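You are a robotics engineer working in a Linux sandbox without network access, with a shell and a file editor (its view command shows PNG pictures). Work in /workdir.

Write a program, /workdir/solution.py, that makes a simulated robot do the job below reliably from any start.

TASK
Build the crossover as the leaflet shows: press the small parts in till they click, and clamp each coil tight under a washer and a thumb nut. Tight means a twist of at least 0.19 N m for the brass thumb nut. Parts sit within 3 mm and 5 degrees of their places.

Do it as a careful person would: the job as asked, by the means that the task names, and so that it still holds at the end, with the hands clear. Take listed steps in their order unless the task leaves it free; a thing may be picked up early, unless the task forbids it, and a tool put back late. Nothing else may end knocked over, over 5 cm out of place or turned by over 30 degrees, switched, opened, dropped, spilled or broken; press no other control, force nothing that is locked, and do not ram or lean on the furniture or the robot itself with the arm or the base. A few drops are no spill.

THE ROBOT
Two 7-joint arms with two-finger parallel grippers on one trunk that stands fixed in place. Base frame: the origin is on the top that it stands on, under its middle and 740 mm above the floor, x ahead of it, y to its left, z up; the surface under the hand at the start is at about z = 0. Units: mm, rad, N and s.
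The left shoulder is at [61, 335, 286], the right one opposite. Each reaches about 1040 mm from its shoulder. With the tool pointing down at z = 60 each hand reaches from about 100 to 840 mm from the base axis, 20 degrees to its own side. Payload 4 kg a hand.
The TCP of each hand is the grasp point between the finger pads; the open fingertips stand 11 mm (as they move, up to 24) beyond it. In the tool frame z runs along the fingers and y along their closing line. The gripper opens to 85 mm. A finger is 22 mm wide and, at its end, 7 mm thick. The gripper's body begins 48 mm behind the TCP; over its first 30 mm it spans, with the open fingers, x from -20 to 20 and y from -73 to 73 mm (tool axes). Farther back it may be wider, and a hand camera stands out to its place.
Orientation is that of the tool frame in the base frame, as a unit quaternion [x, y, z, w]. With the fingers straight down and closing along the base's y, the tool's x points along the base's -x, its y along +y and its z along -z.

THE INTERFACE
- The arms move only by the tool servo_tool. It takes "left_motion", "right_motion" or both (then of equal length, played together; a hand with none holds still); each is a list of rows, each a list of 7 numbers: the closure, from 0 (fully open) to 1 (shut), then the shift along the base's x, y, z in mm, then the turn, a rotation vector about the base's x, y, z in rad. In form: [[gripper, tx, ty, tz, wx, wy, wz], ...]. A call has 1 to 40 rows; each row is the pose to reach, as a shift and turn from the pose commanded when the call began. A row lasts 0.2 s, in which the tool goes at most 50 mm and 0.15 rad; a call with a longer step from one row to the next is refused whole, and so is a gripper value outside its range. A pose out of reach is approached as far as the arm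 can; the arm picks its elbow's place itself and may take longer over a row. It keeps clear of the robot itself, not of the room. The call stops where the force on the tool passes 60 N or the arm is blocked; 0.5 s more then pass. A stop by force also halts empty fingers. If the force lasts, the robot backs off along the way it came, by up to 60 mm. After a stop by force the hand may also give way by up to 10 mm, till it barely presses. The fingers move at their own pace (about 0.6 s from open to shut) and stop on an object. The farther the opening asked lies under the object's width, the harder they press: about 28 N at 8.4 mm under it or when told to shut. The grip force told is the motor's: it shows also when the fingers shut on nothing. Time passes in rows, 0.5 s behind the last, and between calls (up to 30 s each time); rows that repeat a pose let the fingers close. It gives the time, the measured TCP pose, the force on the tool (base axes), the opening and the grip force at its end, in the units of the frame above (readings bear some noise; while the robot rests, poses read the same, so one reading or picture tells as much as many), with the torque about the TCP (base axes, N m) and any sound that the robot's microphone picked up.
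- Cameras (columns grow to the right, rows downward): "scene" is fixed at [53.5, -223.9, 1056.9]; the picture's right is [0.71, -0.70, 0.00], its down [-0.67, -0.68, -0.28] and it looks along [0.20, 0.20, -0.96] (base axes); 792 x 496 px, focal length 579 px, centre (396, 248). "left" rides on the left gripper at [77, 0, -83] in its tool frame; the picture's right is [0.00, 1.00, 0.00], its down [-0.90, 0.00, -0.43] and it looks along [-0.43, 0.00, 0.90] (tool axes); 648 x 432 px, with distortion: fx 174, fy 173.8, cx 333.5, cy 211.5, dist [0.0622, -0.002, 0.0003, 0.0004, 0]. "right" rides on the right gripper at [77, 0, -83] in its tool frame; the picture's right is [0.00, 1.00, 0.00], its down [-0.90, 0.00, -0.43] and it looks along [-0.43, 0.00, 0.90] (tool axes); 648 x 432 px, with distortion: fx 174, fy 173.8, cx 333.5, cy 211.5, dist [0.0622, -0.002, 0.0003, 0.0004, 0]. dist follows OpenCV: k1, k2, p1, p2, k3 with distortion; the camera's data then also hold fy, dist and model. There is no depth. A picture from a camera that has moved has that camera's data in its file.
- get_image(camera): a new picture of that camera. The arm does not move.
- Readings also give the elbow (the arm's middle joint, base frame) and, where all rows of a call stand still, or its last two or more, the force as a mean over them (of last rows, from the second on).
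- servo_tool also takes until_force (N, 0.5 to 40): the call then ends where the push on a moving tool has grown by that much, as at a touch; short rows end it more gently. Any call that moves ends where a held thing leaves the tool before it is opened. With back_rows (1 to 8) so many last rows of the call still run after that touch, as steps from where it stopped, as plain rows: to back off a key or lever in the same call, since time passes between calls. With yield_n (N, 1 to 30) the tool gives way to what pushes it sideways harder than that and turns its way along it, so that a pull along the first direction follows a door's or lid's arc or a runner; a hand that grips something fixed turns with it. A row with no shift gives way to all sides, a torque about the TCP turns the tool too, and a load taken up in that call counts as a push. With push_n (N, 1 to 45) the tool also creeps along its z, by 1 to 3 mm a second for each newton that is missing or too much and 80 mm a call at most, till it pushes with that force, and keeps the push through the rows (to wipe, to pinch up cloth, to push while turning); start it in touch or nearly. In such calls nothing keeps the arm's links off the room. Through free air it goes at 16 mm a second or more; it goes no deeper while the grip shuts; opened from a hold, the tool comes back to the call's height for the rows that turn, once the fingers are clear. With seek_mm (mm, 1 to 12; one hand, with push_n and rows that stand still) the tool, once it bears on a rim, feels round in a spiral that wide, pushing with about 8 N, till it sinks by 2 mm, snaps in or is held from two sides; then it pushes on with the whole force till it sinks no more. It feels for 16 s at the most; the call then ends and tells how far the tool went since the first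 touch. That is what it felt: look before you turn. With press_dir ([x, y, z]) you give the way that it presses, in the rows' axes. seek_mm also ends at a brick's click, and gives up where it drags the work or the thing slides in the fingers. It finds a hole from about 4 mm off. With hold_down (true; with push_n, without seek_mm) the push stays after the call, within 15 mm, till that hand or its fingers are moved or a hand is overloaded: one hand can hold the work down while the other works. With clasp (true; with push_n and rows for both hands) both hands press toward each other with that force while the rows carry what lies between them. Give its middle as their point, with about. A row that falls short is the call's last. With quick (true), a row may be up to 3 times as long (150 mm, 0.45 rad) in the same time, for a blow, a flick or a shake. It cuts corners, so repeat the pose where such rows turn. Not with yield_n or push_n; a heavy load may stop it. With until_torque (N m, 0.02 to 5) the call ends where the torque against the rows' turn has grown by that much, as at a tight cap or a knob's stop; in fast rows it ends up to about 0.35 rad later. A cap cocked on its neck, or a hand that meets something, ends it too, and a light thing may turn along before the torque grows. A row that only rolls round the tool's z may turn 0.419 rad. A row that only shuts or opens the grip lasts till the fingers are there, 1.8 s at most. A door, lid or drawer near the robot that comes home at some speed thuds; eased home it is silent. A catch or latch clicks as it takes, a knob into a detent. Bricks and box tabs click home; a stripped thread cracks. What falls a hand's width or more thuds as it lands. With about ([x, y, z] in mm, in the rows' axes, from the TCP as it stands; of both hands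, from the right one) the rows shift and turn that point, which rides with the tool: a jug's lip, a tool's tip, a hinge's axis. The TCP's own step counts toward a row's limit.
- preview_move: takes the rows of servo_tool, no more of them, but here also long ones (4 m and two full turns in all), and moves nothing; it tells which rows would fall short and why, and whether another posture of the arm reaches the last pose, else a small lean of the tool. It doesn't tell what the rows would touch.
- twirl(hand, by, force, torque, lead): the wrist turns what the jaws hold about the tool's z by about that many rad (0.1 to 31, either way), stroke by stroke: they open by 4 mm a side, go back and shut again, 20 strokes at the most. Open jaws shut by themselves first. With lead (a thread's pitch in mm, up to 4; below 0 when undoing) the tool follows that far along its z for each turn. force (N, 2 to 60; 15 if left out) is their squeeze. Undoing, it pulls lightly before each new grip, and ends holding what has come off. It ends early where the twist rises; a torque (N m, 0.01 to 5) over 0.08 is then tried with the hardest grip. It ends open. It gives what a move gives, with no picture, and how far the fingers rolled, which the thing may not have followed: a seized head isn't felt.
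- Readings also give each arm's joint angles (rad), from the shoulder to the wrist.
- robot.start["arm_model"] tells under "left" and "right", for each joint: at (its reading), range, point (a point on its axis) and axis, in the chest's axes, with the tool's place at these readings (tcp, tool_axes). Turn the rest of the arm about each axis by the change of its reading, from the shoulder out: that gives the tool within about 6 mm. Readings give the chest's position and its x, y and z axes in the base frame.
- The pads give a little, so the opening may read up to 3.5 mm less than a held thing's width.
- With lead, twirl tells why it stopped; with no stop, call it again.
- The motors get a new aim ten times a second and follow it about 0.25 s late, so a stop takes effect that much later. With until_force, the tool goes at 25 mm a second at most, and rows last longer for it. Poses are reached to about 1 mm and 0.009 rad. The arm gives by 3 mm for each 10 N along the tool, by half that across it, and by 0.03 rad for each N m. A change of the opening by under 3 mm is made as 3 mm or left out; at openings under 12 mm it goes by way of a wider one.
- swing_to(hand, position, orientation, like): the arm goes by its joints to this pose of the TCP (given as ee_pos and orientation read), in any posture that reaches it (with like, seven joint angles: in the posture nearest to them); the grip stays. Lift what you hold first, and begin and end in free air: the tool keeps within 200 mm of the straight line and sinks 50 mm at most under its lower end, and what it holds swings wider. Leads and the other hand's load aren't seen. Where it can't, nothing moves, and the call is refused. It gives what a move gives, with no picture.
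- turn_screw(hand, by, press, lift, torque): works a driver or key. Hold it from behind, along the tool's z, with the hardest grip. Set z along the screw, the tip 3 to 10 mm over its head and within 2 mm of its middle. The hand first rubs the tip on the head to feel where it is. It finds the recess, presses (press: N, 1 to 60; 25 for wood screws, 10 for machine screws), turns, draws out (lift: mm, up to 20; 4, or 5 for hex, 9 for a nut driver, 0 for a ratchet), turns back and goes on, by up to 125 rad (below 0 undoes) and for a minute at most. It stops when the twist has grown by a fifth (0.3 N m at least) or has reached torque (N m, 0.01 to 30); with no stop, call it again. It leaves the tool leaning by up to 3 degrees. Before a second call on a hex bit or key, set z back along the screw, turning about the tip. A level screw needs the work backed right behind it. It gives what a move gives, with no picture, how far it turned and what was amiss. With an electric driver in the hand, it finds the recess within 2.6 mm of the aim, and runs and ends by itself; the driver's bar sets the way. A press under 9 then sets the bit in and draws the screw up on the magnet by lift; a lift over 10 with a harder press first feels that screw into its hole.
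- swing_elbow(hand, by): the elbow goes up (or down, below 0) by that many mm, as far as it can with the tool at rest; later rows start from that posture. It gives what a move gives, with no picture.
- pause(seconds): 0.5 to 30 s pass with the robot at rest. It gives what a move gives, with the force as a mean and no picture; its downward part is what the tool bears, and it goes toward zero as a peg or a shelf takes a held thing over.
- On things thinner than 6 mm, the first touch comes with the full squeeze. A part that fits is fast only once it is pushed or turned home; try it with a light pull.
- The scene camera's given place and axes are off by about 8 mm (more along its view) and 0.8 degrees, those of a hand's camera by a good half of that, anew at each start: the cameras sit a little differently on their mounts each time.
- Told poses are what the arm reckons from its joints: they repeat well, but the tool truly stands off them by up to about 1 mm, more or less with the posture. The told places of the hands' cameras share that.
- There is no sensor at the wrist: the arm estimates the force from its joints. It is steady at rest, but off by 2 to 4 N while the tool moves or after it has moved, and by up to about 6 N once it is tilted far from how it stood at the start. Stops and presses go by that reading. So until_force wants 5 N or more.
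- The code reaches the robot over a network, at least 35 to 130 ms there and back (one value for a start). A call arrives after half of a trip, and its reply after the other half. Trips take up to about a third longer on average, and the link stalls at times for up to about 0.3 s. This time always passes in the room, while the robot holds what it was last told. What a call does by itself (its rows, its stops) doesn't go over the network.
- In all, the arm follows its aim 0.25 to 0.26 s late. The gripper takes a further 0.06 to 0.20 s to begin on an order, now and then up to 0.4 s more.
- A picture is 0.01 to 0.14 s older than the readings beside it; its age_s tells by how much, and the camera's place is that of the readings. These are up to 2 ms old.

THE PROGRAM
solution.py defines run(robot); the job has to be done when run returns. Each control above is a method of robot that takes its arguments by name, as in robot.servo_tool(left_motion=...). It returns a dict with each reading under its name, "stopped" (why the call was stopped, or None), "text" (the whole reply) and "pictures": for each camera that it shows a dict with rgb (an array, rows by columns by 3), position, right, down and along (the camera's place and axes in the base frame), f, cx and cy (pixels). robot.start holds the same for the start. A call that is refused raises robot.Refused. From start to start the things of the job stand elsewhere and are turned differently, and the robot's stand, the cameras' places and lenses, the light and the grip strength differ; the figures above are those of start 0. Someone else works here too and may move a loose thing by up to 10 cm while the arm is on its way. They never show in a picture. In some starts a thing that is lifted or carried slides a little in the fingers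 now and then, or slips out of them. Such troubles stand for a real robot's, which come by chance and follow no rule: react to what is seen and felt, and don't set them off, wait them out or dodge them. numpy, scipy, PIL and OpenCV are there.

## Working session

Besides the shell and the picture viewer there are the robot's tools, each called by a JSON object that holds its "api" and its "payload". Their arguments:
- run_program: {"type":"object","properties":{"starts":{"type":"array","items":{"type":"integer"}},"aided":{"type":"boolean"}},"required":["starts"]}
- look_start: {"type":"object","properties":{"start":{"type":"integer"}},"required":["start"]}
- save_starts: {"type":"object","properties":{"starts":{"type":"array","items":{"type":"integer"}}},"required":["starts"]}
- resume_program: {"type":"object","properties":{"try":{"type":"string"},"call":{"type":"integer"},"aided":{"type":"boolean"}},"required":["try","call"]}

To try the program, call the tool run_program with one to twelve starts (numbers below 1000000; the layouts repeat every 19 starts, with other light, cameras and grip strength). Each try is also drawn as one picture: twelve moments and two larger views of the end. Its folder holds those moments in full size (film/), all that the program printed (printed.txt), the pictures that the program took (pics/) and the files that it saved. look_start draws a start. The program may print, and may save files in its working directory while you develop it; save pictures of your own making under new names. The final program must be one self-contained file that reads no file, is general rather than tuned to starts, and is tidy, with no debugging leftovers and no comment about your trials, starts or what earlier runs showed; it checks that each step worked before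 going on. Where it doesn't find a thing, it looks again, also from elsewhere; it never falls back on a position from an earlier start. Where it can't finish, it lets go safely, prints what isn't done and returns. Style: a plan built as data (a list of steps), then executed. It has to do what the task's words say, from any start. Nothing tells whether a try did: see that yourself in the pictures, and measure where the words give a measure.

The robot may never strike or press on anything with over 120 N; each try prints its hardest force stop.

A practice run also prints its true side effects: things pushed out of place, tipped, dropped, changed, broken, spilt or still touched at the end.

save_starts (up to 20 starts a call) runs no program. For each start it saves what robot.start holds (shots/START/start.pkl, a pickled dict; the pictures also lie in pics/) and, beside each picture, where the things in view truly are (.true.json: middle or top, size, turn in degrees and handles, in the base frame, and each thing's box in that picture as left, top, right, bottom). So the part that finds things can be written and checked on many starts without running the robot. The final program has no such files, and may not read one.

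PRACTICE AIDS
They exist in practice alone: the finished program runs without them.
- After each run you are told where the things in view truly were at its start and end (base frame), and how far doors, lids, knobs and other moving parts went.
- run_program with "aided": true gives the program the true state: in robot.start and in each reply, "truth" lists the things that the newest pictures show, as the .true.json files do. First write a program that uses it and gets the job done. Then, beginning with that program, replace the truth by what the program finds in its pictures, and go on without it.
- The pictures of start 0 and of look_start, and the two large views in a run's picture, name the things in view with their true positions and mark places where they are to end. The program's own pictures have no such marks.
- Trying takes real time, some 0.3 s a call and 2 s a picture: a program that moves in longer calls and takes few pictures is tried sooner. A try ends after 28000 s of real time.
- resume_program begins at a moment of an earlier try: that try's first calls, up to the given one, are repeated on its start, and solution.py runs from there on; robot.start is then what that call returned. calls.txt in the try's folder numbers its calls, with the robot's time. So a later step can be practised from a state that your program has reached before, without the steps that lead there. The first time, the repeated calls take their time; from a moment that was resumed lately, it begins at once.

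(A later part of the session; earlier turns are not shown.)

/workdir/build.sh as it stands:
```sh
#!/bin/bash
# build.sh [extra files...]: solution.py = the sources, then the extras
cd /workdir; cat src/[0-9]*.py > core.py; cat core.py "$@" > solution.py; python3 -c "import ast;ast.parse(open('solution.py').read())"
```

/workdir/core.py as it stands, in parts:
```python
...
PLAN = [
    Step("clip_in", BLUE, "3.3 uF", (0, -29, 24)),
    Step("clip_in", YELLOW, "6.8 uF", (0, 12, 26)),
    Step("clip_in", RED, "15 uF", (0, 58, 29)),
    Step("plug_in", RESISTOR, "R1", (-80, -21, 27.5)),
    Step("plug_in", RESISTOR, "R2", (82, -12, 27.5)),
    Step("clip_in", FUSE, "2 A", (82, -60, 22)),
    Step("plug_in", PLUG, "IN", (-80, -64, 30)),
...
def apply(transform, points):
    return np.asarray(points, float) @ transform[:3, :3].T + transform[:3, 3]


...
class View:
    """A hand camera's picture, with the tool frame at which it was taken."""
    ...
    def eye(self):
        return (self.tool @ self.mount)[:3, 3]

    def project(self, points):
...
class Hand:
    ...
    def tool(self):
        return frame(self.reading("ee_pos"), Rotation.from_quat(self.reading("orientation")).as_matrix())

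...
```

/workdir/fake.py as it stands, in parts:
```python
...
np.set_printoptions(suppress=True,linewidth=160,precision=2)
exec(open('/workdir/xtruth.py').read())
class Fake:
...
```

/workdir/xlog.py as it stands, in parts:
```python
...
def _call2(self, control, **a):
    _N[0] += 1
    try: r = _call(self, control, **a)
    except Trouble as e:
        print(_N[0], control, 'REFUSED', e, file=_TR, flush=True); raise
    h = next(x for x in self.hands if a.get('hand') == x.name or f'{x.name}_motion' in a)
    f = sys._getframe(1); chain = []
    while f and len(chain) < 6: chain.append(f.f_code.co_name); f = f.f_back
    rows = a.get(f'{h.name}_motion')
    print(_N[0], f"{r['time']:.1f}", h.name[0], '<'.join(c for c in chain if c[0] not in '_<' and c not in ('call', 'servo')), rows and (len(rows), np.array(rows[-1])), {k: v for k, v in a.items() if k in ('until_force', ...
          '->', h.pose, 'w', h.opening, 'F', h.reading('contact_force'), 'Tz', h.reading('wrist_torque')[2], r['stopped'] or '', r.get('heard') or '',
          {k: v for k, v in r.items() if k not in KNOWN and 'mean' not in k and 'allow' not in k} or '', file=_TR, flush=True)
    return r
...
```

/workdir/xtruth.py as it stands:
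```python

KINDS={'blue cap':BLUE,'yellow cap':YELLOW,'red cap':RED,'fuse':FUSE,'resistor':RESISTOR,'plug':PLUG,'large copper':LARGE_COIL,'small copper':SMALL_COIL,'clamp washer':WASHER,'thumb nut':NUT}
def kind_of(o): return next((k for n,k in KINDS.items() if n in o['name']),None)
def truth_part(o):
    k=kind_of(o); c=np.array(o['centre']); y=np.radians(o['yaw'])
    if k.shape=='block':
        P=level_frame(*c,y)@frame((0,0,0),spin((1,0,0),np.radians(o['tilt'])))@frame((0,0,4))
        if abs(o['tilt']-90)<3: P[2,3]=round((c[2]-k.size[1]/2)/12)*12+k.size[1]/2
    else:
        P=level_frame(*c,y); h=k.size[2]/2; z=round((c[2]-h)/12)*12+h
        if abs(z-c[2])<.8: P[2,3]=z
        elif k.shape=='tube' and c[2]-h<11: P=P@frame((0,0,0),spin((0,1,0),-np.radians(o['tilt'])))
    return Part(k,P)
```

```bash
cd /workdir; sed -i 's/(82, -60, 22)/(82, -58, 22)/' src/10_job.py; sed -i "s|    print(_N\[0\], f\"{r\['time'\]:.1f}\", |    print(_N[0], f\"{r['time']:.1f}\", f'[{_time.time() - _t:.1f}]', |; s|^    _N\[0\] += 1\$|    _N[0] += 1; _t = _time.time()|" xlog.py; grep -n "_t\b" xlog.py | head; ./build.sh; cat > dev.py <<'E'
import pickle,cv2,numpy as np,json,glob,sys,os
import core
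from core import *
np.set_printoptions(suppress=True,linewidth=180,precision=2)
exec(open('/workdir/xtruth.py').read())
KIND={s.kind.name:s.kind for s in PLAN}
def load(run):
    L=pickle.load(open(f'/workdir/runs/{run}/log.pkl','rb'))
    files=[f for f in sorted(glob.glob(f'/workdir/runs/{run}/pics/*.png'),key=lambda f:int(os.path.basename(f).split('_')[0])) if not os.path.basename(f).startswith('000')]
    files=files[len(files)-len(L['views']):]
    vs=[]
    for d,f in zip(L['views'],files):
        assert d['hand'] in f,(d['hand'],f)
        v=View.__new__(View); v.__dict__.update(d); v.file=f; v.rgb=cv2.imread(f)[...,::-1].astype(np.float32); v.mount=L['cal'][d['hand']][0]; v.board=L['cal'][d['hand']][1]; vs.append(v)
    return L,vs
def bgr(v): return np.ascontiguousarray(v.rgb[...,::-1].clip(0,255).astype(np.uint8))
def sheet(ims,cols,out='v/a.png'):
    H=max(i.shape[0] for i in ims);W=max(i.shape[1] for i in ims)
    ims=[cv2.copyMakeBorder(i,0,H-i.shape[0],0,W-i.shape[1],0) for i in ims]
    while len(ims)%cols: ims.append(np.zeros_like(ims[0]))
    cv2.imwrite(out,np.vstack([np.hstack(ims[i:i+cols]) for i in range(0,len(ims),cols)]))
def crop(v,point,half=50,sc=3,marks=(),text=''):
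    c=v.project(np.array(point,float)); M=np.array([[-sc,0,sc*(c[0]+half)],[0,-sc,sc*(c[1]+half)]])
    im=cv2.warpAffine(bgr(v),M,(2*half*sc,2*half*sc),flags=cv2.INTER_CUBIC)
    for pts,col in marks:
        for p in (pts if np.shape(pts)[-1]==2 else v.project(pts)).reshape(-1,2): cv2.circle(im,tuple(int(round(x*16)) for x in M@np.r_[p,1]),12,col,-1,cv2.LINE_AA,4)
    for k,t in enumerate(text.split('\n')): cv2.putText(im,t,(2,12+13*k),0,.42,(0,255,255),1)
    return im
def ray(v,px):
    K=np.array([[v.focal[0],0,v.centre[0]],[0,v.focal[1],v.centre[1]],[0,0,1]])
    u=cv2.undistortPointsIter(np.array([[px]],float),K,v.dist,None,None,(3,50,1e-9))[0,0]
    d=(v.tool@v.mount)[:3,:3]@np.r_[u,1]; return d/np.linalg.norm(d)
def tri(vs,pxs):
    A=np.zeros((3,3));b=np.zeros(3)
    for v,p in zip(vs,pxs):
        d=ray(v,p);M=np.eye(3)-np.outer(d,d);A+=M;b+=M@v.eye
    x=np.linalg.solve(A,b); return x,[np.round(v.project(x)-p,1).tolist() for v,p in zip(vs,pxs)]
E
python3 - <<'E'
from dev import *
L,vs=load('017_start1')
sheet([cv2.rotate(bgr(v),cv2.ROTATE_180) for v in vs[:2]+vs[14:21]],3)
L,vs=load('021_start1')
sheet([crop(v,apply(v.tool,[0,0,25]),70,2,text=f'{v.caller} {v.step}') for v in vs],7,'v/b.png')
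E
```

```text
48:    _N[0] += 1; _t = _time.time()
56:    print(_N[0], f"{r['time']:.1f}", f'[{_time.time() - _t:.1f}]', h.name[0], '<'.join(c for c in chain if c[0] not in '_<' and c not in ('call', 'servo')), rows and (len(rows), np.array(rows[-1])), {k: v for k, v in a.items() if k in ('until_force', 'push_n', 'seek_mm', 'until_torque')} or '',
```

```bash
cd /workdir && ls && wc -l src/* && cat src/00_head* src/10_job* src/20_geom*
```

```text
ba.py
build.sh
cam0.py
cams4.pkl
core.py
dev.py
fake.py
fk.sh
mkres.py
mont.py
pics
runs
scams.pkl
shots
solution.py
src
start0
t1.py
t2.py
t3.py
t4.py
t5.py
t6.py
t7.py
t8.py
t9.py
v
x1.py
x2.py
x3.py
x4.py
x5.py
x6.py
x7.py
xaid.py
xarm.py
xlib.py
xlog.py
xres.py
xstate.py
xtruth.py
   15 src/00_head.py
   60 src/10_job.py
  186 src/20_geom.py
  116 src/30_arm.py
  168 src/40_vision.py
  156 src/50_hand.py
   61 src/55_world.py
  279 src/60_plan.py
  351 src/70_build.py
 1392 total
"""Builds the loudspeaker crossover that the leaflet shows.

The hand cameras find the board, calibrate themselves on its print and find the loose parts.
Every path is tried on a model of the arm and the bench before it is driven. Units: mm, rad, N.
"""
import functools
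import itertools
from collections import namedtuple

import cv2
import numpy as np
from scipy.optimize import least_squares
from scipy.spatial.distance import cdist
from scipy.spatial.transform import Rotation

# ---------------------------------------------------------------- the job

# A part's own frame: x along it, z up as it sits on the board, the origin in its body's middle.
# grip is how far the fingertips stay above its underside; pitch is the spacing of its pins.
Kind = namedtuple("Kind", "name shape size colour grip pitch")
BLUE = Kind("blue capacitor", "tube", (30, 16, 16), "blue", 5, 0)
YELLOW = Kind("yellow capacitor", "tube", (38, 20, 20), "yellow", 7, 0)
RED = Kind("red capacitor", "tube", (46, 26, 26), "red", 9, 0)
FUSE = Kind("fuse", "tube", (38, 12, 12), "white", 3, 0)
RESISTOR = Kind("resistor", "block", (48, 13, 13), "white", 1.8, 36)
PLUG = Kind("terminal plug", "block", (27, 15, 18), "green", 1.8, 14)
LARGE_COIL = Kind("large coil", "disc", (54, 54, 26), "coil", 9, 0)
SMALL_COIL = Kind("small coil", "disc", (42, 42, 20), "coil", 6, 0)
WASHER = Kind("washer", "disc", (28, 28, 8), "white", 1.8, 0)
NUT = Kind("thumb nut", "disc", (26, 26, 15), "brass", 4, 0)
PIN_LENGTH = 8
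THREAD_PITCH = 1.0
NUT_TORQUE = 0.3

# The leaflet's steps. A seat is the middle of the fitted part in the board's frame: x to the
# right as the print reads, y away from the reader, z above the bench.
Step = namedtuple("Step", "action kind fitting seat")
PLAN = [
    Step("clip_in", BLUE, "3.3 uF", (0, -29, 24)),
    Step("clip_in", YELLOW, "6.8 uF", (0, 12, 26)),
    Step("clip_in", RED, "15 uF", (0, 58, 29)),
    Step("plug_in", RESISTOR, "R1", (-80, -21, 27.5)),
    Step("plug_in", RESISTOR, "R2", (82, -12, 27.5)),
    Step("clip_in", FUSE, "2 A", (82, -58, 22)),
    Step("plug_in", PLUG, "IN", (-80, -64, 30)),
    Step("plug_in", PLUG, "OUT", (0, -67, 30)),
    Step("slide_on", LARGE_COIL, "left stud", (-80, 38, 25)),
    Step("slide_on", SMALL_COIL, "right stud", (82, 44, 22)),
    Step("slide_on", WASHER, "left stud", (-80, 38, 42)),
    Step("slide_on", WASHER, "right stud", (82, 44, 36)),
    Step("screw_on", NUT, "left stud", (-80, 38, 53.5)),
    Step("screw_on", NUT, "right stud", (82, 44, 47.5)),
]

# The board's drawing, and the fixed things of its bench, in the board's frame.
BOARD_TOP = 12
BOARD_HALF = (124.3, 84.3)
PRINTED_RINGS = [(-79.3, 37.45, 28.3), (81.35, 43.5, 22.4)]
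FITTING_TOPS = {"3.3 uF": 27, "6.8 uF": 28, "15 uF": 31, "2 A": 27, "R1": 21, "R2": 21, "IN": 21, "OUT": 21,
                "left stud": 53, "right stud": 47}
PLATE = (190, 350, -115, 115, 12)
BENCH_BOXES = [  # x from, x to, y from, y to, top
    (-125, 125, -85, 85, BOARD_TOP),
    (-140, -92, -100, -54, 9), (92, 140, -100, -54, 9),
    (-140, -92, 54, 100, 9), (92, 140, 54, 100, 9),
    PLATE,
    (434, 586, -140, 140, 12), (449, 600, -135, 135, 96),  # the next job's rack and its boards
    (575, 1500, 145, 400, 280), (620, 1500, -130, 145, 40),
    (-720, -540, -100, 400, 60), (-1500, -720, -100, 400, 280),  # the next bench's tray and tools
    (-3000, 3000, 350, 1000, 3000),  # the wall
]
WORK_AREA = (-520, 450, -420, 345)
LEAFLET_PROFILE = [(-96.5, 0), (38, 265), (66, 265), (96.5, 0)]
LEAFLET_HALF = 210

# ---------------------------------------------------------------- geometry

UP = np.array([0.0, 0.0, 1.0])
FINGERS_DOWN = np.diag([-1.0, 1.0, -1.0])


def spin(axis, angle):
    """The rotation matrix for a turn about a unit axis."""
    return cv2.Rodrigues(np.multiply(axis, float(angle)))[0]


def frame(position, rotation=np.eye(3)):
    result = np.eye(4)
    result[:3, :3], result[:3, 3] = rotation, position
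    return result


def level_frame(x, y, z, yaw):
    return frame((x, y, z), spin(UP, yaw))


def nudge(change):
    """A frame from a shift and a rotation vector."""
    return frame(change[:3], cv2.Rodrigues(np.array(change[3:6], float))[0])


def apply(transform, points):
    return np.asarray(points, float) @ transform[:3, :3].T + transform[:3, 3]


def inverse(transform):
    return np.linalg.inv(transform)


def turn_between(start, end):
    return cv2.Rodrigues(end @ start.T)[0].ravel()


def wrap(angle):
    return (angle + np.pi) % (2 * np.pi) - np.pi


def unit(vector):
    return vector / np.linalg.norm(vector, axis=-1, keepdims=True)


def heading(vector):
    return np.arctan2(vector[1], vector[0])


def level(angle):
    return np.array([np.cos(angle), np.sin(angle), 0.0])


def tool_frame(pose):
    """A tool pose is [x, y, z, yaw, tilt, roll]; a positive tilt leans the hand to its camera's side."""
    turn = spin(UP, pose[3]) @ spin((1, 0, 0), pose[5]) @ spin((0, -1, 0), pose[4])
    return frame(pose[:3], turn @ FINGERS_DOWN)


def tool_pose(transform):
    yaw, roll, pitch = Rotation.from_matrix(transform[:3, :3] @ FINGERS_DOWN).as_euler("ZXY")
    return np.r_[transform[:3, 3], yaw, -pitch, roll]


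def at_height(pose, z):
    return np.r_[pose[:2], z, pose[3:]]


def raised(pose, by):
    return at_height(pose, pose[2] + by)


def backed(pose, by):
    return np.r_[pose[:3] - by * tool_frame(pose)[:3, 2], pose[3:]]


def facing_like(pose, other):
    """The same pose, with its yaw told within half a turn of the other's."""
    return np.r_[pose[:3], other[3] + wrap(pose[3] - other[3]), pose[4:]]


def between(waypoints, step=22.0, turn=0.13):
    """Closely spaced poses along the waypoints, without the first."""
    poses = []
    for start, end in zip(waypoints, waypoints[1:]):
        change = end - start
        count = np.ceil(max(np.linalg.norm(change[:3]) / step, np.linalg.norm(change[3:]) / turn, 1))
        poses += [start + change * f for f in np.arange(1, count + 1) / count]
    return poses


def grid(*axes):
    return np.array(list(itertools.product(*axes)), float)


def ring(radius, z, count=32):
    angles = np.arange(count) * 2 * np.pi / count
    return np.c_[radius * np.cos(angles), radius * np.sin(angles), np.full(count, z)]


@functools.cache
def body_points(kind):
    """The corners of a part's body, in its own frame."""
    half = np.array(kind.size) / 2
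    if kind.shape == "block":
        return grid(*[(-h, h) for h in half])
    if kind.shape == "disc":
        return np.vstack([ring(half[0], z, 48) for z in (-half[2], half[2])])
    return np.vstack([ring(half[1], x, 24) for x in (-half[0], half[0])])[:, ::-1]


@functools.cache
def symmetries(kind):
    """The turns after which a part is the same again."""
    if kind.shape == "disc":
        flips = (0,) if kind == NUT else (0, 2)
        turns = grid(flips, np.arange(16) / 4)
    else:
        turns = grid(range(4) if kind.shape == "tube" else [0], (0, 2))
    return [frame((0, 0, 0), spin(UP, b) @ spin((1, 0, 0), a)) for a, b in turns * np.pi / 2]


def pin_points(kind, out=PIN_LENGTH):
    return grid((-kind.pitch / 2, kind.pitch / 2), [0], [-kind.size[2] / 2 - out])


def outer_points(kind):
    return np.vstack([body_points(kind), pin_points(kind)]) if kind.pitch else body_points(kind)


# A solid is convex: rows [normal, offset], each at most the distance to it.

def solid_round(points, normals):
    normals = unit(np.asarray(normals, float))
    return np.c_[normals, -(np.asarray(points) @ normals.T).max(axis=0)]


def moved_solid(solid, transform):
    return solid @ inverse(transform)


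ALL_ROUND = np.array([n for n in grid(*[(-1, 0, 1)] * 3) if n.any()])


def box_solid(x0, x1, y0, y1, top, bottom=-50):
    return solid_round(grid((x0, x1), (y0, y1), (bottom, top)), ALL_ROUND)


def column_solid(x, y, radius, top):
    points = np.vstack([ring(radius, z) for z in (-50, top)]) + (x, y, 0)
    return solid_round(points, np.vstack([ring(1, 0, 16), ring(1, 1, 8), [UP]]))


class Obstacles:
    """Solids, and the balls of the other arm. A ball is a row [x, y, z, radius]."""
    FAR = 60.0

    def __init__(self, solids, balls=None):
        self.planes, self.balls = np.vstack(solids), balls
        self.counts = np.array([len(solid) for solid in solids])
        self.starts = np.cumsum(self.counts) - self.counts

    def clearance(self, balls):
        """The smallest gap to these balls, up to FAR."""
        middles, radii, normals = balls[:, :3], balls[:, 3:], self.planes[:, :3]
        low, high = (middles - radii).min(axis=0), (middles + radii).max(axis=0)
        bounds = (normals @ (high + low) - np.abs(normals) @ (high - low)) / 2 + self.planes[:, 3]
        near = np.maximum.reduceat(bounds, self.starts) < self.FAR
        gap = self.FAR
        if near.any():
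            planes, counts = self.planes[np.repeat(near, self.counts)], self.counts[near]
            sides = middles @ planes[:, :3].T + planes[:, 3]
            gap = min(gap, (np.maximum.reduceat(sides, np.cumsum(counts) - counts, axis=1) - radii).min())
        if self.balls is not None:
            gap = min(gap, (cdist(middles, self.balls[:, :3]) - radii - self.balls[:, 3]).min())
        return gap


def with_radius(points, radius):
    return np.c_[points, np.full(len(points), radius)]


def moved_balls(balls, transform):
    return np.c_[apply(transform, balls[:, :3]), balls[:, 3]]
```

```bash
cd /workdir && cat src/40_vision* src/55_world*
```

```text
# ---------------------------------------------------------------- pictures


class View:
    """A hand camera's picture, with the tool frame at which it was taken."""

    def __init__(self, picture, tcp, opening, mount):
        self.rgb = picture["rgb"].astype(np.float32)
        told = Rotation.from_matrix(np.array([picture[k] for k in ("right", "down", "along")]).T)
        self.tool = frame(tcp, told.as_matrix() @ CAMERA_MOUNT[:3, :3].T)
        self.opening, self.mount = opening, mount
        self.focal = np.array([picture["f"], picture.get("fy", picture["f"])])
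        self.centre = np.array([picture["cx"], picture["cy"]]) - 0.5
        self.dist = np.array(picture.get("dist", np.zeros(5)), float)

    @property
    def eye(self):
        return (self.tool @ self.mount)[:3, 3]

    def project(self, points):
        local = apply(inverse(self.tool @ self.mount), points)
        depth = np.maximum(local[..., 2], 1e-3)
        x, y = local[..., 0] / depth, local[..., 1] / depth
        k1, k2, p1, p2, k3 = self.dist
        r2 = np.minimum(x * x + y * y, 10)
        gain = 1 + r2 * (k1 + r2 * (k2 + r2 * k3))
        bent = [x * gain + 2 * p1 * x * y + p2 * (r2 + 2 * x * x),
                y * gain + 2 * p2 * x * y + p1 * (r2 + 2 * y * y)]
        return np.clip(np.stack(bent, axis=-1) * self.focal + self.centre, -5000, 5000)

    def sample(self, pixels, image=None):
        """The picture's values at a two-dimensional array of pixels."""
        image = self.rgb if image is None else image
        return cv2.remap(image, pixels.astype(np.float32), None, cv2.INTER_LINEAR)

    def open_mask(self):
        """1 where the hand itself doesn't block the view."""
        mask = np.ones(self.rgb.shape[:2], np.uint8)
        mask[:3] = mask[-3:] = mask[:, :3] = mask[:, -3:] = 0
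        tip, half = fingertip(self.opening), self.opening / 2
        pieces = [grid((-22, 22), (-75, 75), (-48, -80))]
        for side in (-1, 1):
            pad = grid((-12, 12), (half - 0.7, half + 8), (tip + 1, tip - 38))
            knuckle = grid((-14, 14), (half + 2, half + 29), (tip - 35, tip - 52))
            links = np.vstack([knuckle, grid((-21, 21), (5, 75), [-60])])
            pieces += [piece * (1, side, 1) for piece in (pad, np.vstack([pad[::2] + (0, 3, 0), knuckle]), links)]
        for piece in pieces:
            hull = cv2.convexHull(self.project(apply(self.tool, piece)).round().astype(np.int32))
            cv2.fillConvexPoly(mask, hull, 0)
        return mask


def plan_points(origin, x_range, y_range, z, step):
    """A level grid of points in a frame, rows along y."""
    x, y = np.meshgrid(np.arange(*x_range, step), np.arange(*y_range, step))
    return apply(origin, np.dstack([x, y, np.full(x.shape, z)]))


def peak(values):
    """The index of the highest value of each row, between samples too."""
    rows = np.arange(len(values))
    index = np.clip(values.argmax(axis=1), 1, values.shape[1] - 2)
    before, top, after = (values[rows, index + k] for k in (-1, 0, 1))
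    return index + np.clip(0.5 * (after - before) / np.maximum(2 * top - before - after, 1e-6), -1, 1)


def find_board(views):
    """The rough frame of the green board, its front toward the robot; None if it isn't seen."""
    step = 4
    points = plan_points(np.eye(4), (-100, 900), (-600, 600), BOARD_TOP, step)
    green = np.zeros(points.shape[:2], np.float32)
    for view in views:
        red, middle, blue = np.moveaxis(view.rgb, 2, 0)
        score = np.clip(((middle - np.maximum(red, blue)) / (middle + 20) - 0.04) / 0.1, 0, 1)
        green = np.maximum(green, view.sample(view.project(points), score))
    patch = plan_points(np.eye(4), (-180, 181), (-180, 181), 0, step)
    best = (0.45, None)
    for yaw in np.radians(np.arange(0, 180, 1.5)):
        outside = (np.abs(patch @ spin(UP, yaw))[..., :2] - BOARD_HALF).max(axis=2)
        inner, rim = outside < 0, (outside >= 0) & (outside < 24)
        score = cv2.filter2D(green, -1, (inner / inner.sum() - rim / rim.sum()).astype(np.float32))
        if score.max() > best[0]:
            middle = points.reshape(-1, 3)[score.argmax()]
            away = middle @ level(yaw + np.pi / 2) > 0
            best = (score.max(), level_frame(*middle[:2], 0, yaw if away else yaw + np.pi))
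    return best[1]


def board_lines():
    """Points on the board's white rings and pale rim, with their normals and weights."""
    circle = ring(1, 0, 60)
    points = [circle * radius + (x, y, BOARD_TOP) for x, y, radius in PRINTED_RINGS]
    normals = [circle, circle]
    along = np.linspace(-0.97, 0.97, 30)[:, None]
    for normal in ring(1, 0, 4):
        points.append((normal + along * np.cross(UP, normal)) * (*BOARD_HALF, 0) + BOARD_TOP * UP)
        normals.append(np.tile(normal, (len(along), 1)))
    return np.vstack(points), np.vstack(normals), np.repeat([1.0, 0.5], 120)


def bright_lines(view):
    grey = view.rgb.min(axis=2)
    return cv2.morphologyEx(grey, cv2.MORPH_TOPHAT, np.ones((7, 7), np.uint8)) * view.open_mask()


def match_lines(view, board):
    """The board's frame in this view alone, by trying shifts and turns round the given one."""
    points = board_lines()[0]
    response = cv2.GaussianBlur(np.minimum(bright_lines(view), 60), (0, 0), 1.2)
    for span, step in ((20, 2.5), (3, 1)):
        shifts = grid(*[np.arange(-span, span + 0.1, step)] * 3)
        tries = []
        for yaw in np.arange(-span, span + 0.1, 2 * step) / 300:
            turned = board @ level_frame(0, 0, 0, yaw)
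            score = view.sample(view.project(apply(turned, points) + shifts[:, None]), response).mean(axis=1)
            tries.append((score.max(), frame(shifts[score.argmax()]) @ turned))
        board = max(tries, key=lambda t: t[0])[1]
    return board


def measure_lines(view, board, reach):
    """Where the board's lines lie in the picture: their indices, pixels and pixel normals."""
    points, normals, _ = board_lines()
    pixels = view.project(apply(board, points))
    along = view.project(apply(board, points + 0.2 * np.cross(UP, normals))) - pixels
    along /= np.linalg.norm(along, axis=1, keepdims=True) + 1e-9
    across = along[:, ::-1] * (1, -1)
    offsets = np.arange(-reach - 3, reach + 3.1, 0.25)
    line = pixels[:, None] + across[:, None] * offsets[:, None]
    grey = view.rgb.min(axis=2)
    profile = sum(view.sample(line + k * along[:, None], grey) for k in (-1, 0, 1)) / 3
    profile = cv2.GaussianBlur(profile, (13, 1), 2.0)
    before, middle, after = profile[:, :-24], profile[:, 12:-12], profile[:, 24:]
    index = peak(middle - (before + after) / 2)
    height = (middle - np.maximum(before, after))[np.arange(len(index)), index.round().astype(int)]
    found = pixels + across * (index * 0.25 - reach)[:, None]
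    good = (height > 14) & (np.abs(index * 0.25 - reach) < reach - 0.2)
    good &= view.sample(line, view.open_mask()).all(axis=1)
    return np.flatnonzero(good), found[good], across[good]


def calibrate(views, board):
    """Fits a camera's mount and the board's frame to its views; None if they don't agree."""
    points, _, weights = board_lines()
    seen = [match_lines(view, board) for view in views]
    spread = np.array([6, 6, 8, 0.01, 0.01, 0.01, 50, 50, 0.7, 0.2])

    def unpack(x):
        for view in views:
            view.mount = CAMERA_MOUNT @ nudge(x[:6])
        return board @ level_frame(*x[6:])

    def misses(x):
        fitted = unpack(x)
        return np.concatenate([
            ((view.project(apply(fitted, points[index])) - pixels) * across).sum(axis=1) * weights[index]
            for view, (index, pixels, across) in zip(views, lines)])

    x = np.zeros(10)
    for reach in (3, 2.5, 2):
        lines = [measure_lines(view, guess, reach) for view, guess in zip(views, seen)]
        if sum(len(index) for index, _, _ in lines) < 40 * len(views):
            return None
        for loss in ("soft_l1", "cauchy"):
            x = least_squares(lambda x: np.r_[misses(x), x / spread], x, loss=loss, f_scale=0.5, x_scale=spread).x
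        seen = [unpack(x)] * len(views)
    return (views[0].mount, seen[0]) if np.median(np.abs(misses(x))) < 0.45 else None

# ---------------------------------------------------------------- the bench and its parts

PART_NORMALS = np.vstack([ALL_ROUND, spin(UP, np.pi / 8).dot(ring(1, 0, 8).T).T])


class Part:
    def __init__(self, kind, place):
        self.kind, self.place = kind, place
        self.fitting = None

    @property
    def middle(self):
        return self.place[:3, 3]

    def solid(self):
        return moved_solid(solid_round(outer_points(self.kind), PART_NORMALS), self.place)


def part_balls(kind):
    points = outer_points(kind)
    points = points if kind.shape == "block" else points[::3]
    return np.vstack([with_radius(points, 0), with_radius(points * (0, 1, 1), 0), [0, 0, 0, min(kind.size) / 2]])


def leaflet_points(leaflet, half=LEAFLET_HALF):
    return apply(leaflet, [(x, y, z) for x in (-half, half) for y, z in LEAFLET_PROFILE])


def fitting_solid(step):
    (x, y, _), top = step.seat, FITTING_TOPS[step.fitting]
    if step.kind.shape == "disc":
        return column_solid(x, y, 3.5, top)
    length, width = np.array(step.kind.size[:2]) / 2 + (4 if step.kind.shape == "tube" else 0)
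    return box_solid(x - length, x + length, y - width, y + width, top)


class World:
    """What is known of the bench. Till the leaflet is measured, it gets all the room it may take."""

    def __init__(self, board):
        self.board, self.parts = board, []
        self.leaflet, self.leaflet_half = board @ frame((0, 195, 0)), LEAFLET_HALF + 100
        self.fixed = ROBOT_SOLIDS + [moved_solid(box_solid(*box), board) for box in BENCH_BOXES]
        self.fittings = {step.fitting: moved_solid(fitting_solid(step), board) for step in PLAN}

    def loose(self, kind=None):
        return [part for part in self.parts if part.fitting is None and kind in (None, part.kind)]

    def solids(self, without=None, fitting=""):
        """Everything but the bench top; a part, or a fitting with what is on it, may be left out."""
        face = (0, LEAFLET_PROFILE[0][1] - LEAFLET_PROFILE[1][1], LEAFLET_PROFILE[1][0] - LEAFLET_PROFILE[0][0])
        normals = np.vstack([ALL_ROUND, grid((-200, 0, 200), [0], [0]) + face]) @ self.leaflet[:3, :3].T
        return (self.fixed + [solid_round(leaflet_points(self.leaflet, self.leaflet_half), normals)]
                + [solid for name, solid in self.fittings.items() if name != fitting]
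                + [part.solid() for part in self.parts if part is not without and part.fitting != fitting])

    def support(self, point):
        """The height of the bench, or of the board or plate on it, under a point."""
        x, y = apply(inverse(self.board), point)[:2]
        return max([top for x0, x1, y0, y1, top in BENCH_BOXES[:6] if x0 < x < x1 and y0 < y < y1], default=0)
```

```bash
cd /workdir && cat src/70_build*
```

```text
# ---------------------------------------------------------------- building

HIGH = 335
UNSEEN_BENCH = box_solid(-2000, 2000, -2000, 2000, 280)
ATTEMPTS = 12
# Calibration poses over the board, and the places that each hand surveys: for the left hand, in the board's frame.
BOARD_VIEWS = [(0, 35, 105, 0, 0), (0, 10, 95, 0, 0.35), (-15, 0, 100, 0.8, -0.3), (0, 0, 130, 1.2, 0),
               (20, 0, 100, 1.57, 0), (0, -25, 100, 2.6, -0.1)]
SURVEY_POINTS = [(-60, -230), (-260, -200), (-280, -10), (-290, 170)]


class Builder:
    def __init__(self, robot):
        self.rig = Rig(robot)
        self.world = self.planner = None

    # ---- getting about

    def space(self, hand, opening):
        solids = self.world.solids(hand.part) if self.world else ROBOT_SOLIDS + [UNSEEN_BENCH]
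        obstacles = Obstacles(solids + [BENCH_TOP], hand.other.chain.balls(hand.other.angles))
        return Space(hand, obstacles, opening, hand.part and hand.part.kind, hand.held)

    def travel(self, hand, goals, margin=10):
        """Goes to the first of these poses to which there is a free way; tells whether there was one."""
        space = self.space(hand, hand.opening)
        for goal in goals:
            route = space.gap(goal) > margin and space.route(hand.pose, hand.angles, goal)
            if route:
                hand.drive(route)
                return True
        return False

    def choose_berth(self, hand):
        space = Space(hand, Obstacles(self.world.solids()), FULL_OPENING)
        berths = [hand.chain.upright([-angle, 0, 0, 0, 0, 0, 0], radius, HIGH)
                  for angle, radius in itertools.product((0.9, 0.5, 0.1, -0.2), (400, 330, 270))]
        hand.berth = max(berths, key=lambda berth: min(space.posture_gap(berth), 30))

    def park(self, hand):
        if not hand.parked:
            goal = tool_pose(hand.chain.forward(hand.berth)[0])
            route = self.space(hand, hand.opening).route(hand.pose, hand.angles, goal, endings=[(goal, hand.berth, hand.berth)])
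            if route is None:
                raise Trouble(f"the {hand.name} hand has no way out of the other's way")
            hand.drive(route)

    def look_over(self, hand, point, height=250, turn=0.0):
        """A picture from straight over a point; None if this hand can't get there."""
        self.park(hand.other)
        poses = []
        for up, yaw in itertools.product((0, 90), (0, 0.8, -0.8, 1.6, -1.6, 2.4, -2.4, np.pi)):
            pose = np.array([0, 0, 0, hand.pose[3] + turn + yaw, -0.3, 0])
            pose[:3] = np.r_[point[:2], height + up] - apply(tool_frame(pose), CAMERA_MOUNT[:3, 3])
            poses.append(pose)
        if not self.travel(hand, poses, margin=30):
            return None
        if hand.opening < FULL_OPENING - 5:
            hand.set_opening(FULL_OPENING)
        return hand.look()

    # ---- finding things

    def find_bench(self):
        for hand in self.rig.hands:
            hand.aim_opening(FULL_OPENING)
            hand.go(at_height(hand.pose, HIGH))
        views = []
        for x, y, tilt in ((330, 150, -0.1), (360, 130, -0.4), (350, 260, -0.3)):
            for hand in sorted(self.rig.hands, key=lambda hand: hand.side * hand.pose[1]):
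                self.travel(hand, [np.array([x, y * hand.side, HIGH, yaw * hand.side, tilt, 0]) for yaw in (0, 0.4, 0.8)])
                views.append((hand, hand.look()))
            board = find_board([view for _, view in views])
            if board is not None:
                self.world = World(board)
                self.planner = Planner(self.rig, self.world)
                for hand in self.rig.hands:
                    self.choose_berth(hand)
                return views
        raise Trouble("the board is nowhere to be seen")

    def calibrate_hand(self, hand):
        self.park(hand.other)
        board, views = self.world.board, []
        for up in (0, 25, 50):
            for x, y, z, yaw, tilt in BOARD_VIEWS:
                pose = np.r_[apply(board, (x * hand.side, y, z + up)), heading(board[:3, 1]) + yaw * hand.side, tilt, 0]
                if self.travel(hand, [pose, raised(pose, 40)]):
                    views.append(hand.look())
            fit = calibrate(views, board) if len(views) >= 4 else None
            if fit:
                hand.mount, hand.board = fit
                return views
        raise Trouble(f"the {hand.name} camera doesn't make out the board's print")

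    def survey(self, hand, height=250, turn=0.0):
        views = [self.look_over(hand, apply(self.world.board, (x * hand.side, y, 0)), height, turn)
                 for x, y in SURVEY_POINTS]
        return [view for view in views if view]

    def prepare(self):
        views = self.find_bench()
        left, right = self.rig.hands
        close = self.calibrate_hand(left) + self.calibrate_hand(right)
        for hand, view in views:
            view.mount = hand.mount
        self.world = self.planner.world = World(left.board)
        self.world.leaflet, self.world.leaflet_half = find_leaflet(self.world, close + [view for _, view in views]), LEAFLET_HALF + 3
        update_parts(self.world, self.survey(right) + self.survey(left))

    def search_near(self, hand, point):
        """Looks round a point from two sides and takes in what lies there now."""
        views = [self.look_over(hand, point, 230), self.look_over(hand, point + (45, 0, 0), 210, 1.2 * hand.side)]
        update_parts(self.world, [view for view in views if view])

    def search(self, kind):
        for (height, turn), hand in itertools.product(((220, 0.8), (300, -0.8)), self.rig.hands):
            if self.world.loose(kind):
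                return
            update_parts(self.world, self.survey(hand, height, turn * hand.side))
            self.search_near(hand, self.world.board[:3, 3])
        if not self.world.loose(kind):
            raise Trouble(f"no {kind.name} is to be seen")

    # ---- taking and laying down

    def pick(self, move):
        """Takes the part; tells False if it no longer lies as the move was planned."""
        hand, part, grasp = move.hand, move.part, move.grasp
        self.park(hand.other)
        hand.drive(move.route, grasp.opening)
        if not measure_part(self.world, part, hand.look()):
            self.world.parts.remove(part)
            self.search_near(hand, part.middle)
            return False
        pose = facing_like(tool_pose(part.place @ inverse(grasp.held)), grasp.pose)
        obstacles = self.planner.obstacles(hand, part, more=())
        if (np.abs((pose - grasp.pose) / (8, 8, 3, 0.15, 0.1, 0.1)).max() > 1
                or grasp_gap(hand, obstacles, pose, grasp.width, grasp.opening) < 0.5):
            return False
        hand.go(raised(pose, HOVER - 8))
        if hand.feel_to(pose) and hand.feel_to(pose) and hand.pose[2] > pose[2] + 2:
            self.world.parts.remove(part)
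            raise Trouble(f"the fingers met something on the way down to the {part.kind.name}", part.middle)
        hand.set_opening(0)
        if not -3.6 < hand.opening - grasp.width < 1.6:
            hand.set_opening(grasp.opening)
            self.world.parts.remove(part)
            raise Trouble(f"the fingers didn't get the {part.kind.name} squarely", part.middle)
        hand.part, hand.held = part, centred(inverse(hand.tool) @ part.place, grasp.held)
        hand.held = measure_held(hand, hand.look(), first=True)
        hand.go(raised(pose, HOVER), 12.0)
        return True

    def carry(self, hand, goals, hover, fitting=""):
        """Brings the held part over one of the goals and tells which; None if none can be had."""
        found = self.planner.delivery(hand, hand.part, hand.held, hand.opening, hand.pose, hand.angles,
                                      goals, hover, fitting)
        if found is None:
            return None
        hand.drive(found[1])
        if hand.opening < min(hand.part.kind.size) - 4:
            raise Trouble(f"the {hand.part.kind.name} slipped out of the fingers")
        return found[0]

    def let_go(self, hand):
        hand.part.place = hand.tool @ hand.held
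        hand.part = hand.held = None
        hand.set_opening(hand.opening + 9)

    def lay_down(self, hand, places):
        part = hand.part
        for place in places:
            goal = self.carry(hand, tool_poses_at(place, part.kind, hand.held, RESTING_TILTS), HOVER)
            if goal is not None:
                hand.feel_to(raised(goal, -0.5), force=8)
                self.let_go(hand)
                part.place = place
                hand.go(raised(hand.pose, HOVER), 12.0)
                return
        raise Trouble(f"there is no room to lay the {part.kind.name} down")

    # ---- the leaflet's actions; each begins with the part in the hand

    def over_seat(self, hand, step):
        """Holds the part over its seat, allowing for any slide; gives the tool's pose at the seat."""
        hover = seat_hover(step)
        goal = self.carry(hand, seat_poses(step, hand.board, hand.held), hover, step.fitting)
        if goal is None:
            raise Trouble(f"there is no way to bring the {step.kind.name} to {step.fitting}")
        seat = tool_frame(goal) @ hand.held
        hand.held = measure_held(hand, hand.look())
        goal = tool_pose(seat @ inverse(hand.held))
        hand.go(raised(goal, hover - 3))
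        self.rig.sounds.clear()
        return goal

    def lower(self, hand, goal, within):
        """Lowers the part with a light touch till it is within a height of its seat."""
        for _ in range(2):
            hand.feel_to(raised(goal, -1), step=2.5)
            if hand.pose[2] < goal[2] + within:
                return True
        return False

    def feel_in(self, hand, goal, within):
        """Lowers the part onto its stud or into its holes, feeling round for them if it bears on a rim."""
        if self.lower(hand, goal, within):
            return
        hand.servo([tool_pose(hand.aim)] * 2, push_n=9, seek_mm=4, press_dir=[0, 0, -1])
        hand.aim = hand.tool
        if not self.lower(hand, np.r_[hand.pose[:2], goal[2:]], within):
            raise Trouble(f"the {hand.part.kind.name} doesn't find its way in")

    def press_home(self, hand, step, part):
        """Presses on the part's top with the shut fingertips till it clicks."""
        top = apply(hand.board, step.seat) + UP * step.kind.size[2] / 2
        pose = np.r_[top + UP * fingertip(0), hand.pose[3], 0, 0]
        hand.go(raised(hand.pose, step.kind.size[2] + 14), 12.0)
        hand.aim_opening(0)
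        hand.go(raised(pose, 24))
        hand.go(raised(pose, 11))
        for force in (24, 36):
            hand.feel_to(raised(pose, -0.5 * force - 2), force, step=1.5)
            if self.rig.heard("snap", "click"):
                return
        part.fitting = None
        raise Trouble(f"the {step.kind.name} doesn't click in", part.middle)

    def clip_in(self, hand, step):
        part, goal = hand.part, self.over_seat(hand, step)
        along = hand.board[:3, 0]
        for shift in (0, 1.5, -1.5):
            aim = np.r_[goal[:3] + shift * along, goal[3:]]
            if shift:
                hand.go(raised(aim, seat_hover(step) - 3))
            if self.lower(hand, raised(aim, 3), 4.5):
                break
        else:
            raise Trouble(f"the {step.kind.name} doesn't lie down in its clip")
        self.let_go(hand)
        if not self.rig.heard("snap", "click"):
            self.press_home(hand, step, part)

    def plug_in(self, hand, step):
        part, goal = hand.part, self.over_seat(hand, step)
        self.feel_in(hand, goal, 6.5)
        if not self.rig.heard("snap", "click"):
            hand.feel_to(np.r_[hand.pose[:2], goal[2] - 6, goal[3:]], force=20, step=1.5)
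        self.let_go(hand)
        if not self.rig.heard("snap", "click"):
            self.press_home(hand, step, part)

    def slide_on(self, hand, step):
        self.feel_in(hand, self.over_seat(hand, step), 2.5)
        self.let_go(hand)

    def screw_on(self, hand, step):
        goal = self.over_seat(hand, step)
        self.feel_in(hand, goal, seat_hover(step) - 6)
        width = hand.opening
        self.let_go(hand)
        for _ in range(7):
            reply = hand.call("twirl", hand=hand.name, by=31, force=15, torque=NUT_TORQUE, lead=THREAD_PITCH)
            print("   twirl", reply["stopped"], reply.get("fingers rolled"), (hand.pose[:3] - goal[:3]).round(1))
            if reply["stopped"] or hand.pose[2] < goal[2] - 1.5:
                break
        hand.set_opening(0)
        log = [(round(hand.opening, 2), hand.reading("wrist_torque")[2])]
        for _ in range(8):
            hand.servo([tool_pose(hand.aim) - (0, 0, 0, 0.06, 0, 0)] * 3)
            log.append((round(hand.opening, 2), hand.reading("wrist_torque")[2]))
        hand.set_opening(width + 10)
        print("   tighten", width, log, hand.reading("wrist_torque")[2], self.rig.sounds[-12:])

    # ---- a whole step

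    def try_step(self, step):
        """One pick and place; tells whether it finished the step."""
        self.search(step.kind)
        move = self.planner.choose(step)
        hand, part = move.hand, move.part
        if not self.pick(move):
            return False
        if move.rest is not None:
            self.lay_down(hand, itertools.chain([move.rest], self.planner.free_places(part)))
            return False
        getattr(self, step.action)(hand, step)
        part.place, part.fitting = hand.board @ frame(step.seat), step.fitting
        hand.go(raised(hand.pose, HOVER), 12.0)
        if not is_seated(part, hand.look()):
            self.world.parts.remove(part)
            raise Trouble(f"the {step.kind.name} doesn't sit as it should", part.middle)
        return True

    def recover(self, where):
        """Frees the working hand, lays down what it holds and looks again where things may have changed."""
        for hand in self.rig.hands:
            if hand.parked:
                continue
            if hand.part and hand.opening < min(hand.part.kind.size) - 4:
                self.world.parts.remove(hand.part)
                where, hand.part, hand.held = hand.pose[:3], None, None
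            hand.go(raised(hand.pose, max(0, 60 - hand.pose[2])), 12.0)
            if hand.part:
                hand.part.place = hand.tool @ hand.held
                self.lay_down(hand, self.planner.free_places(hand.part))
            if where is not None:
                self.search_near(hand, where)
            return

    def do(self, step):
        trouble = None
        for _ in range(ATTEMPTS):
            try:
                if trouble:
                    self.recover(trouble.where)
                trouble = None
                if self.try_step(step):
                    return
            except Trouble as error:
                print(f"{step.fitting}: {error}")
                trouble = error
        raise Trouble(f"the {step.kind.name} could not be fitted")

    def stand_clear(self):
        """Lays down whatever is still held and takes both hands away."""
        for hand in self.rig.hands:
            try:
                if hand.part:
                    self.recover(None)
                self.park(hand)
            except Trouble as trouble:
                print(trouble)


def run(robot):
    builder, todo = Builder(robot), list(PLAN)
    try:
        builder.prepare()
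        while todo:
            builder.do(todo[0])
            todo.pop(0)
    except Trouble as trouble:
        print(f"Stopped: {trouble}")
    if builder.world:
        builder.stand_clear()
    for step in todo:
        print(f"Not done: {step.kind.name} at {step.fitting}")
    if not todo:
        print("The crossover is built.")
```

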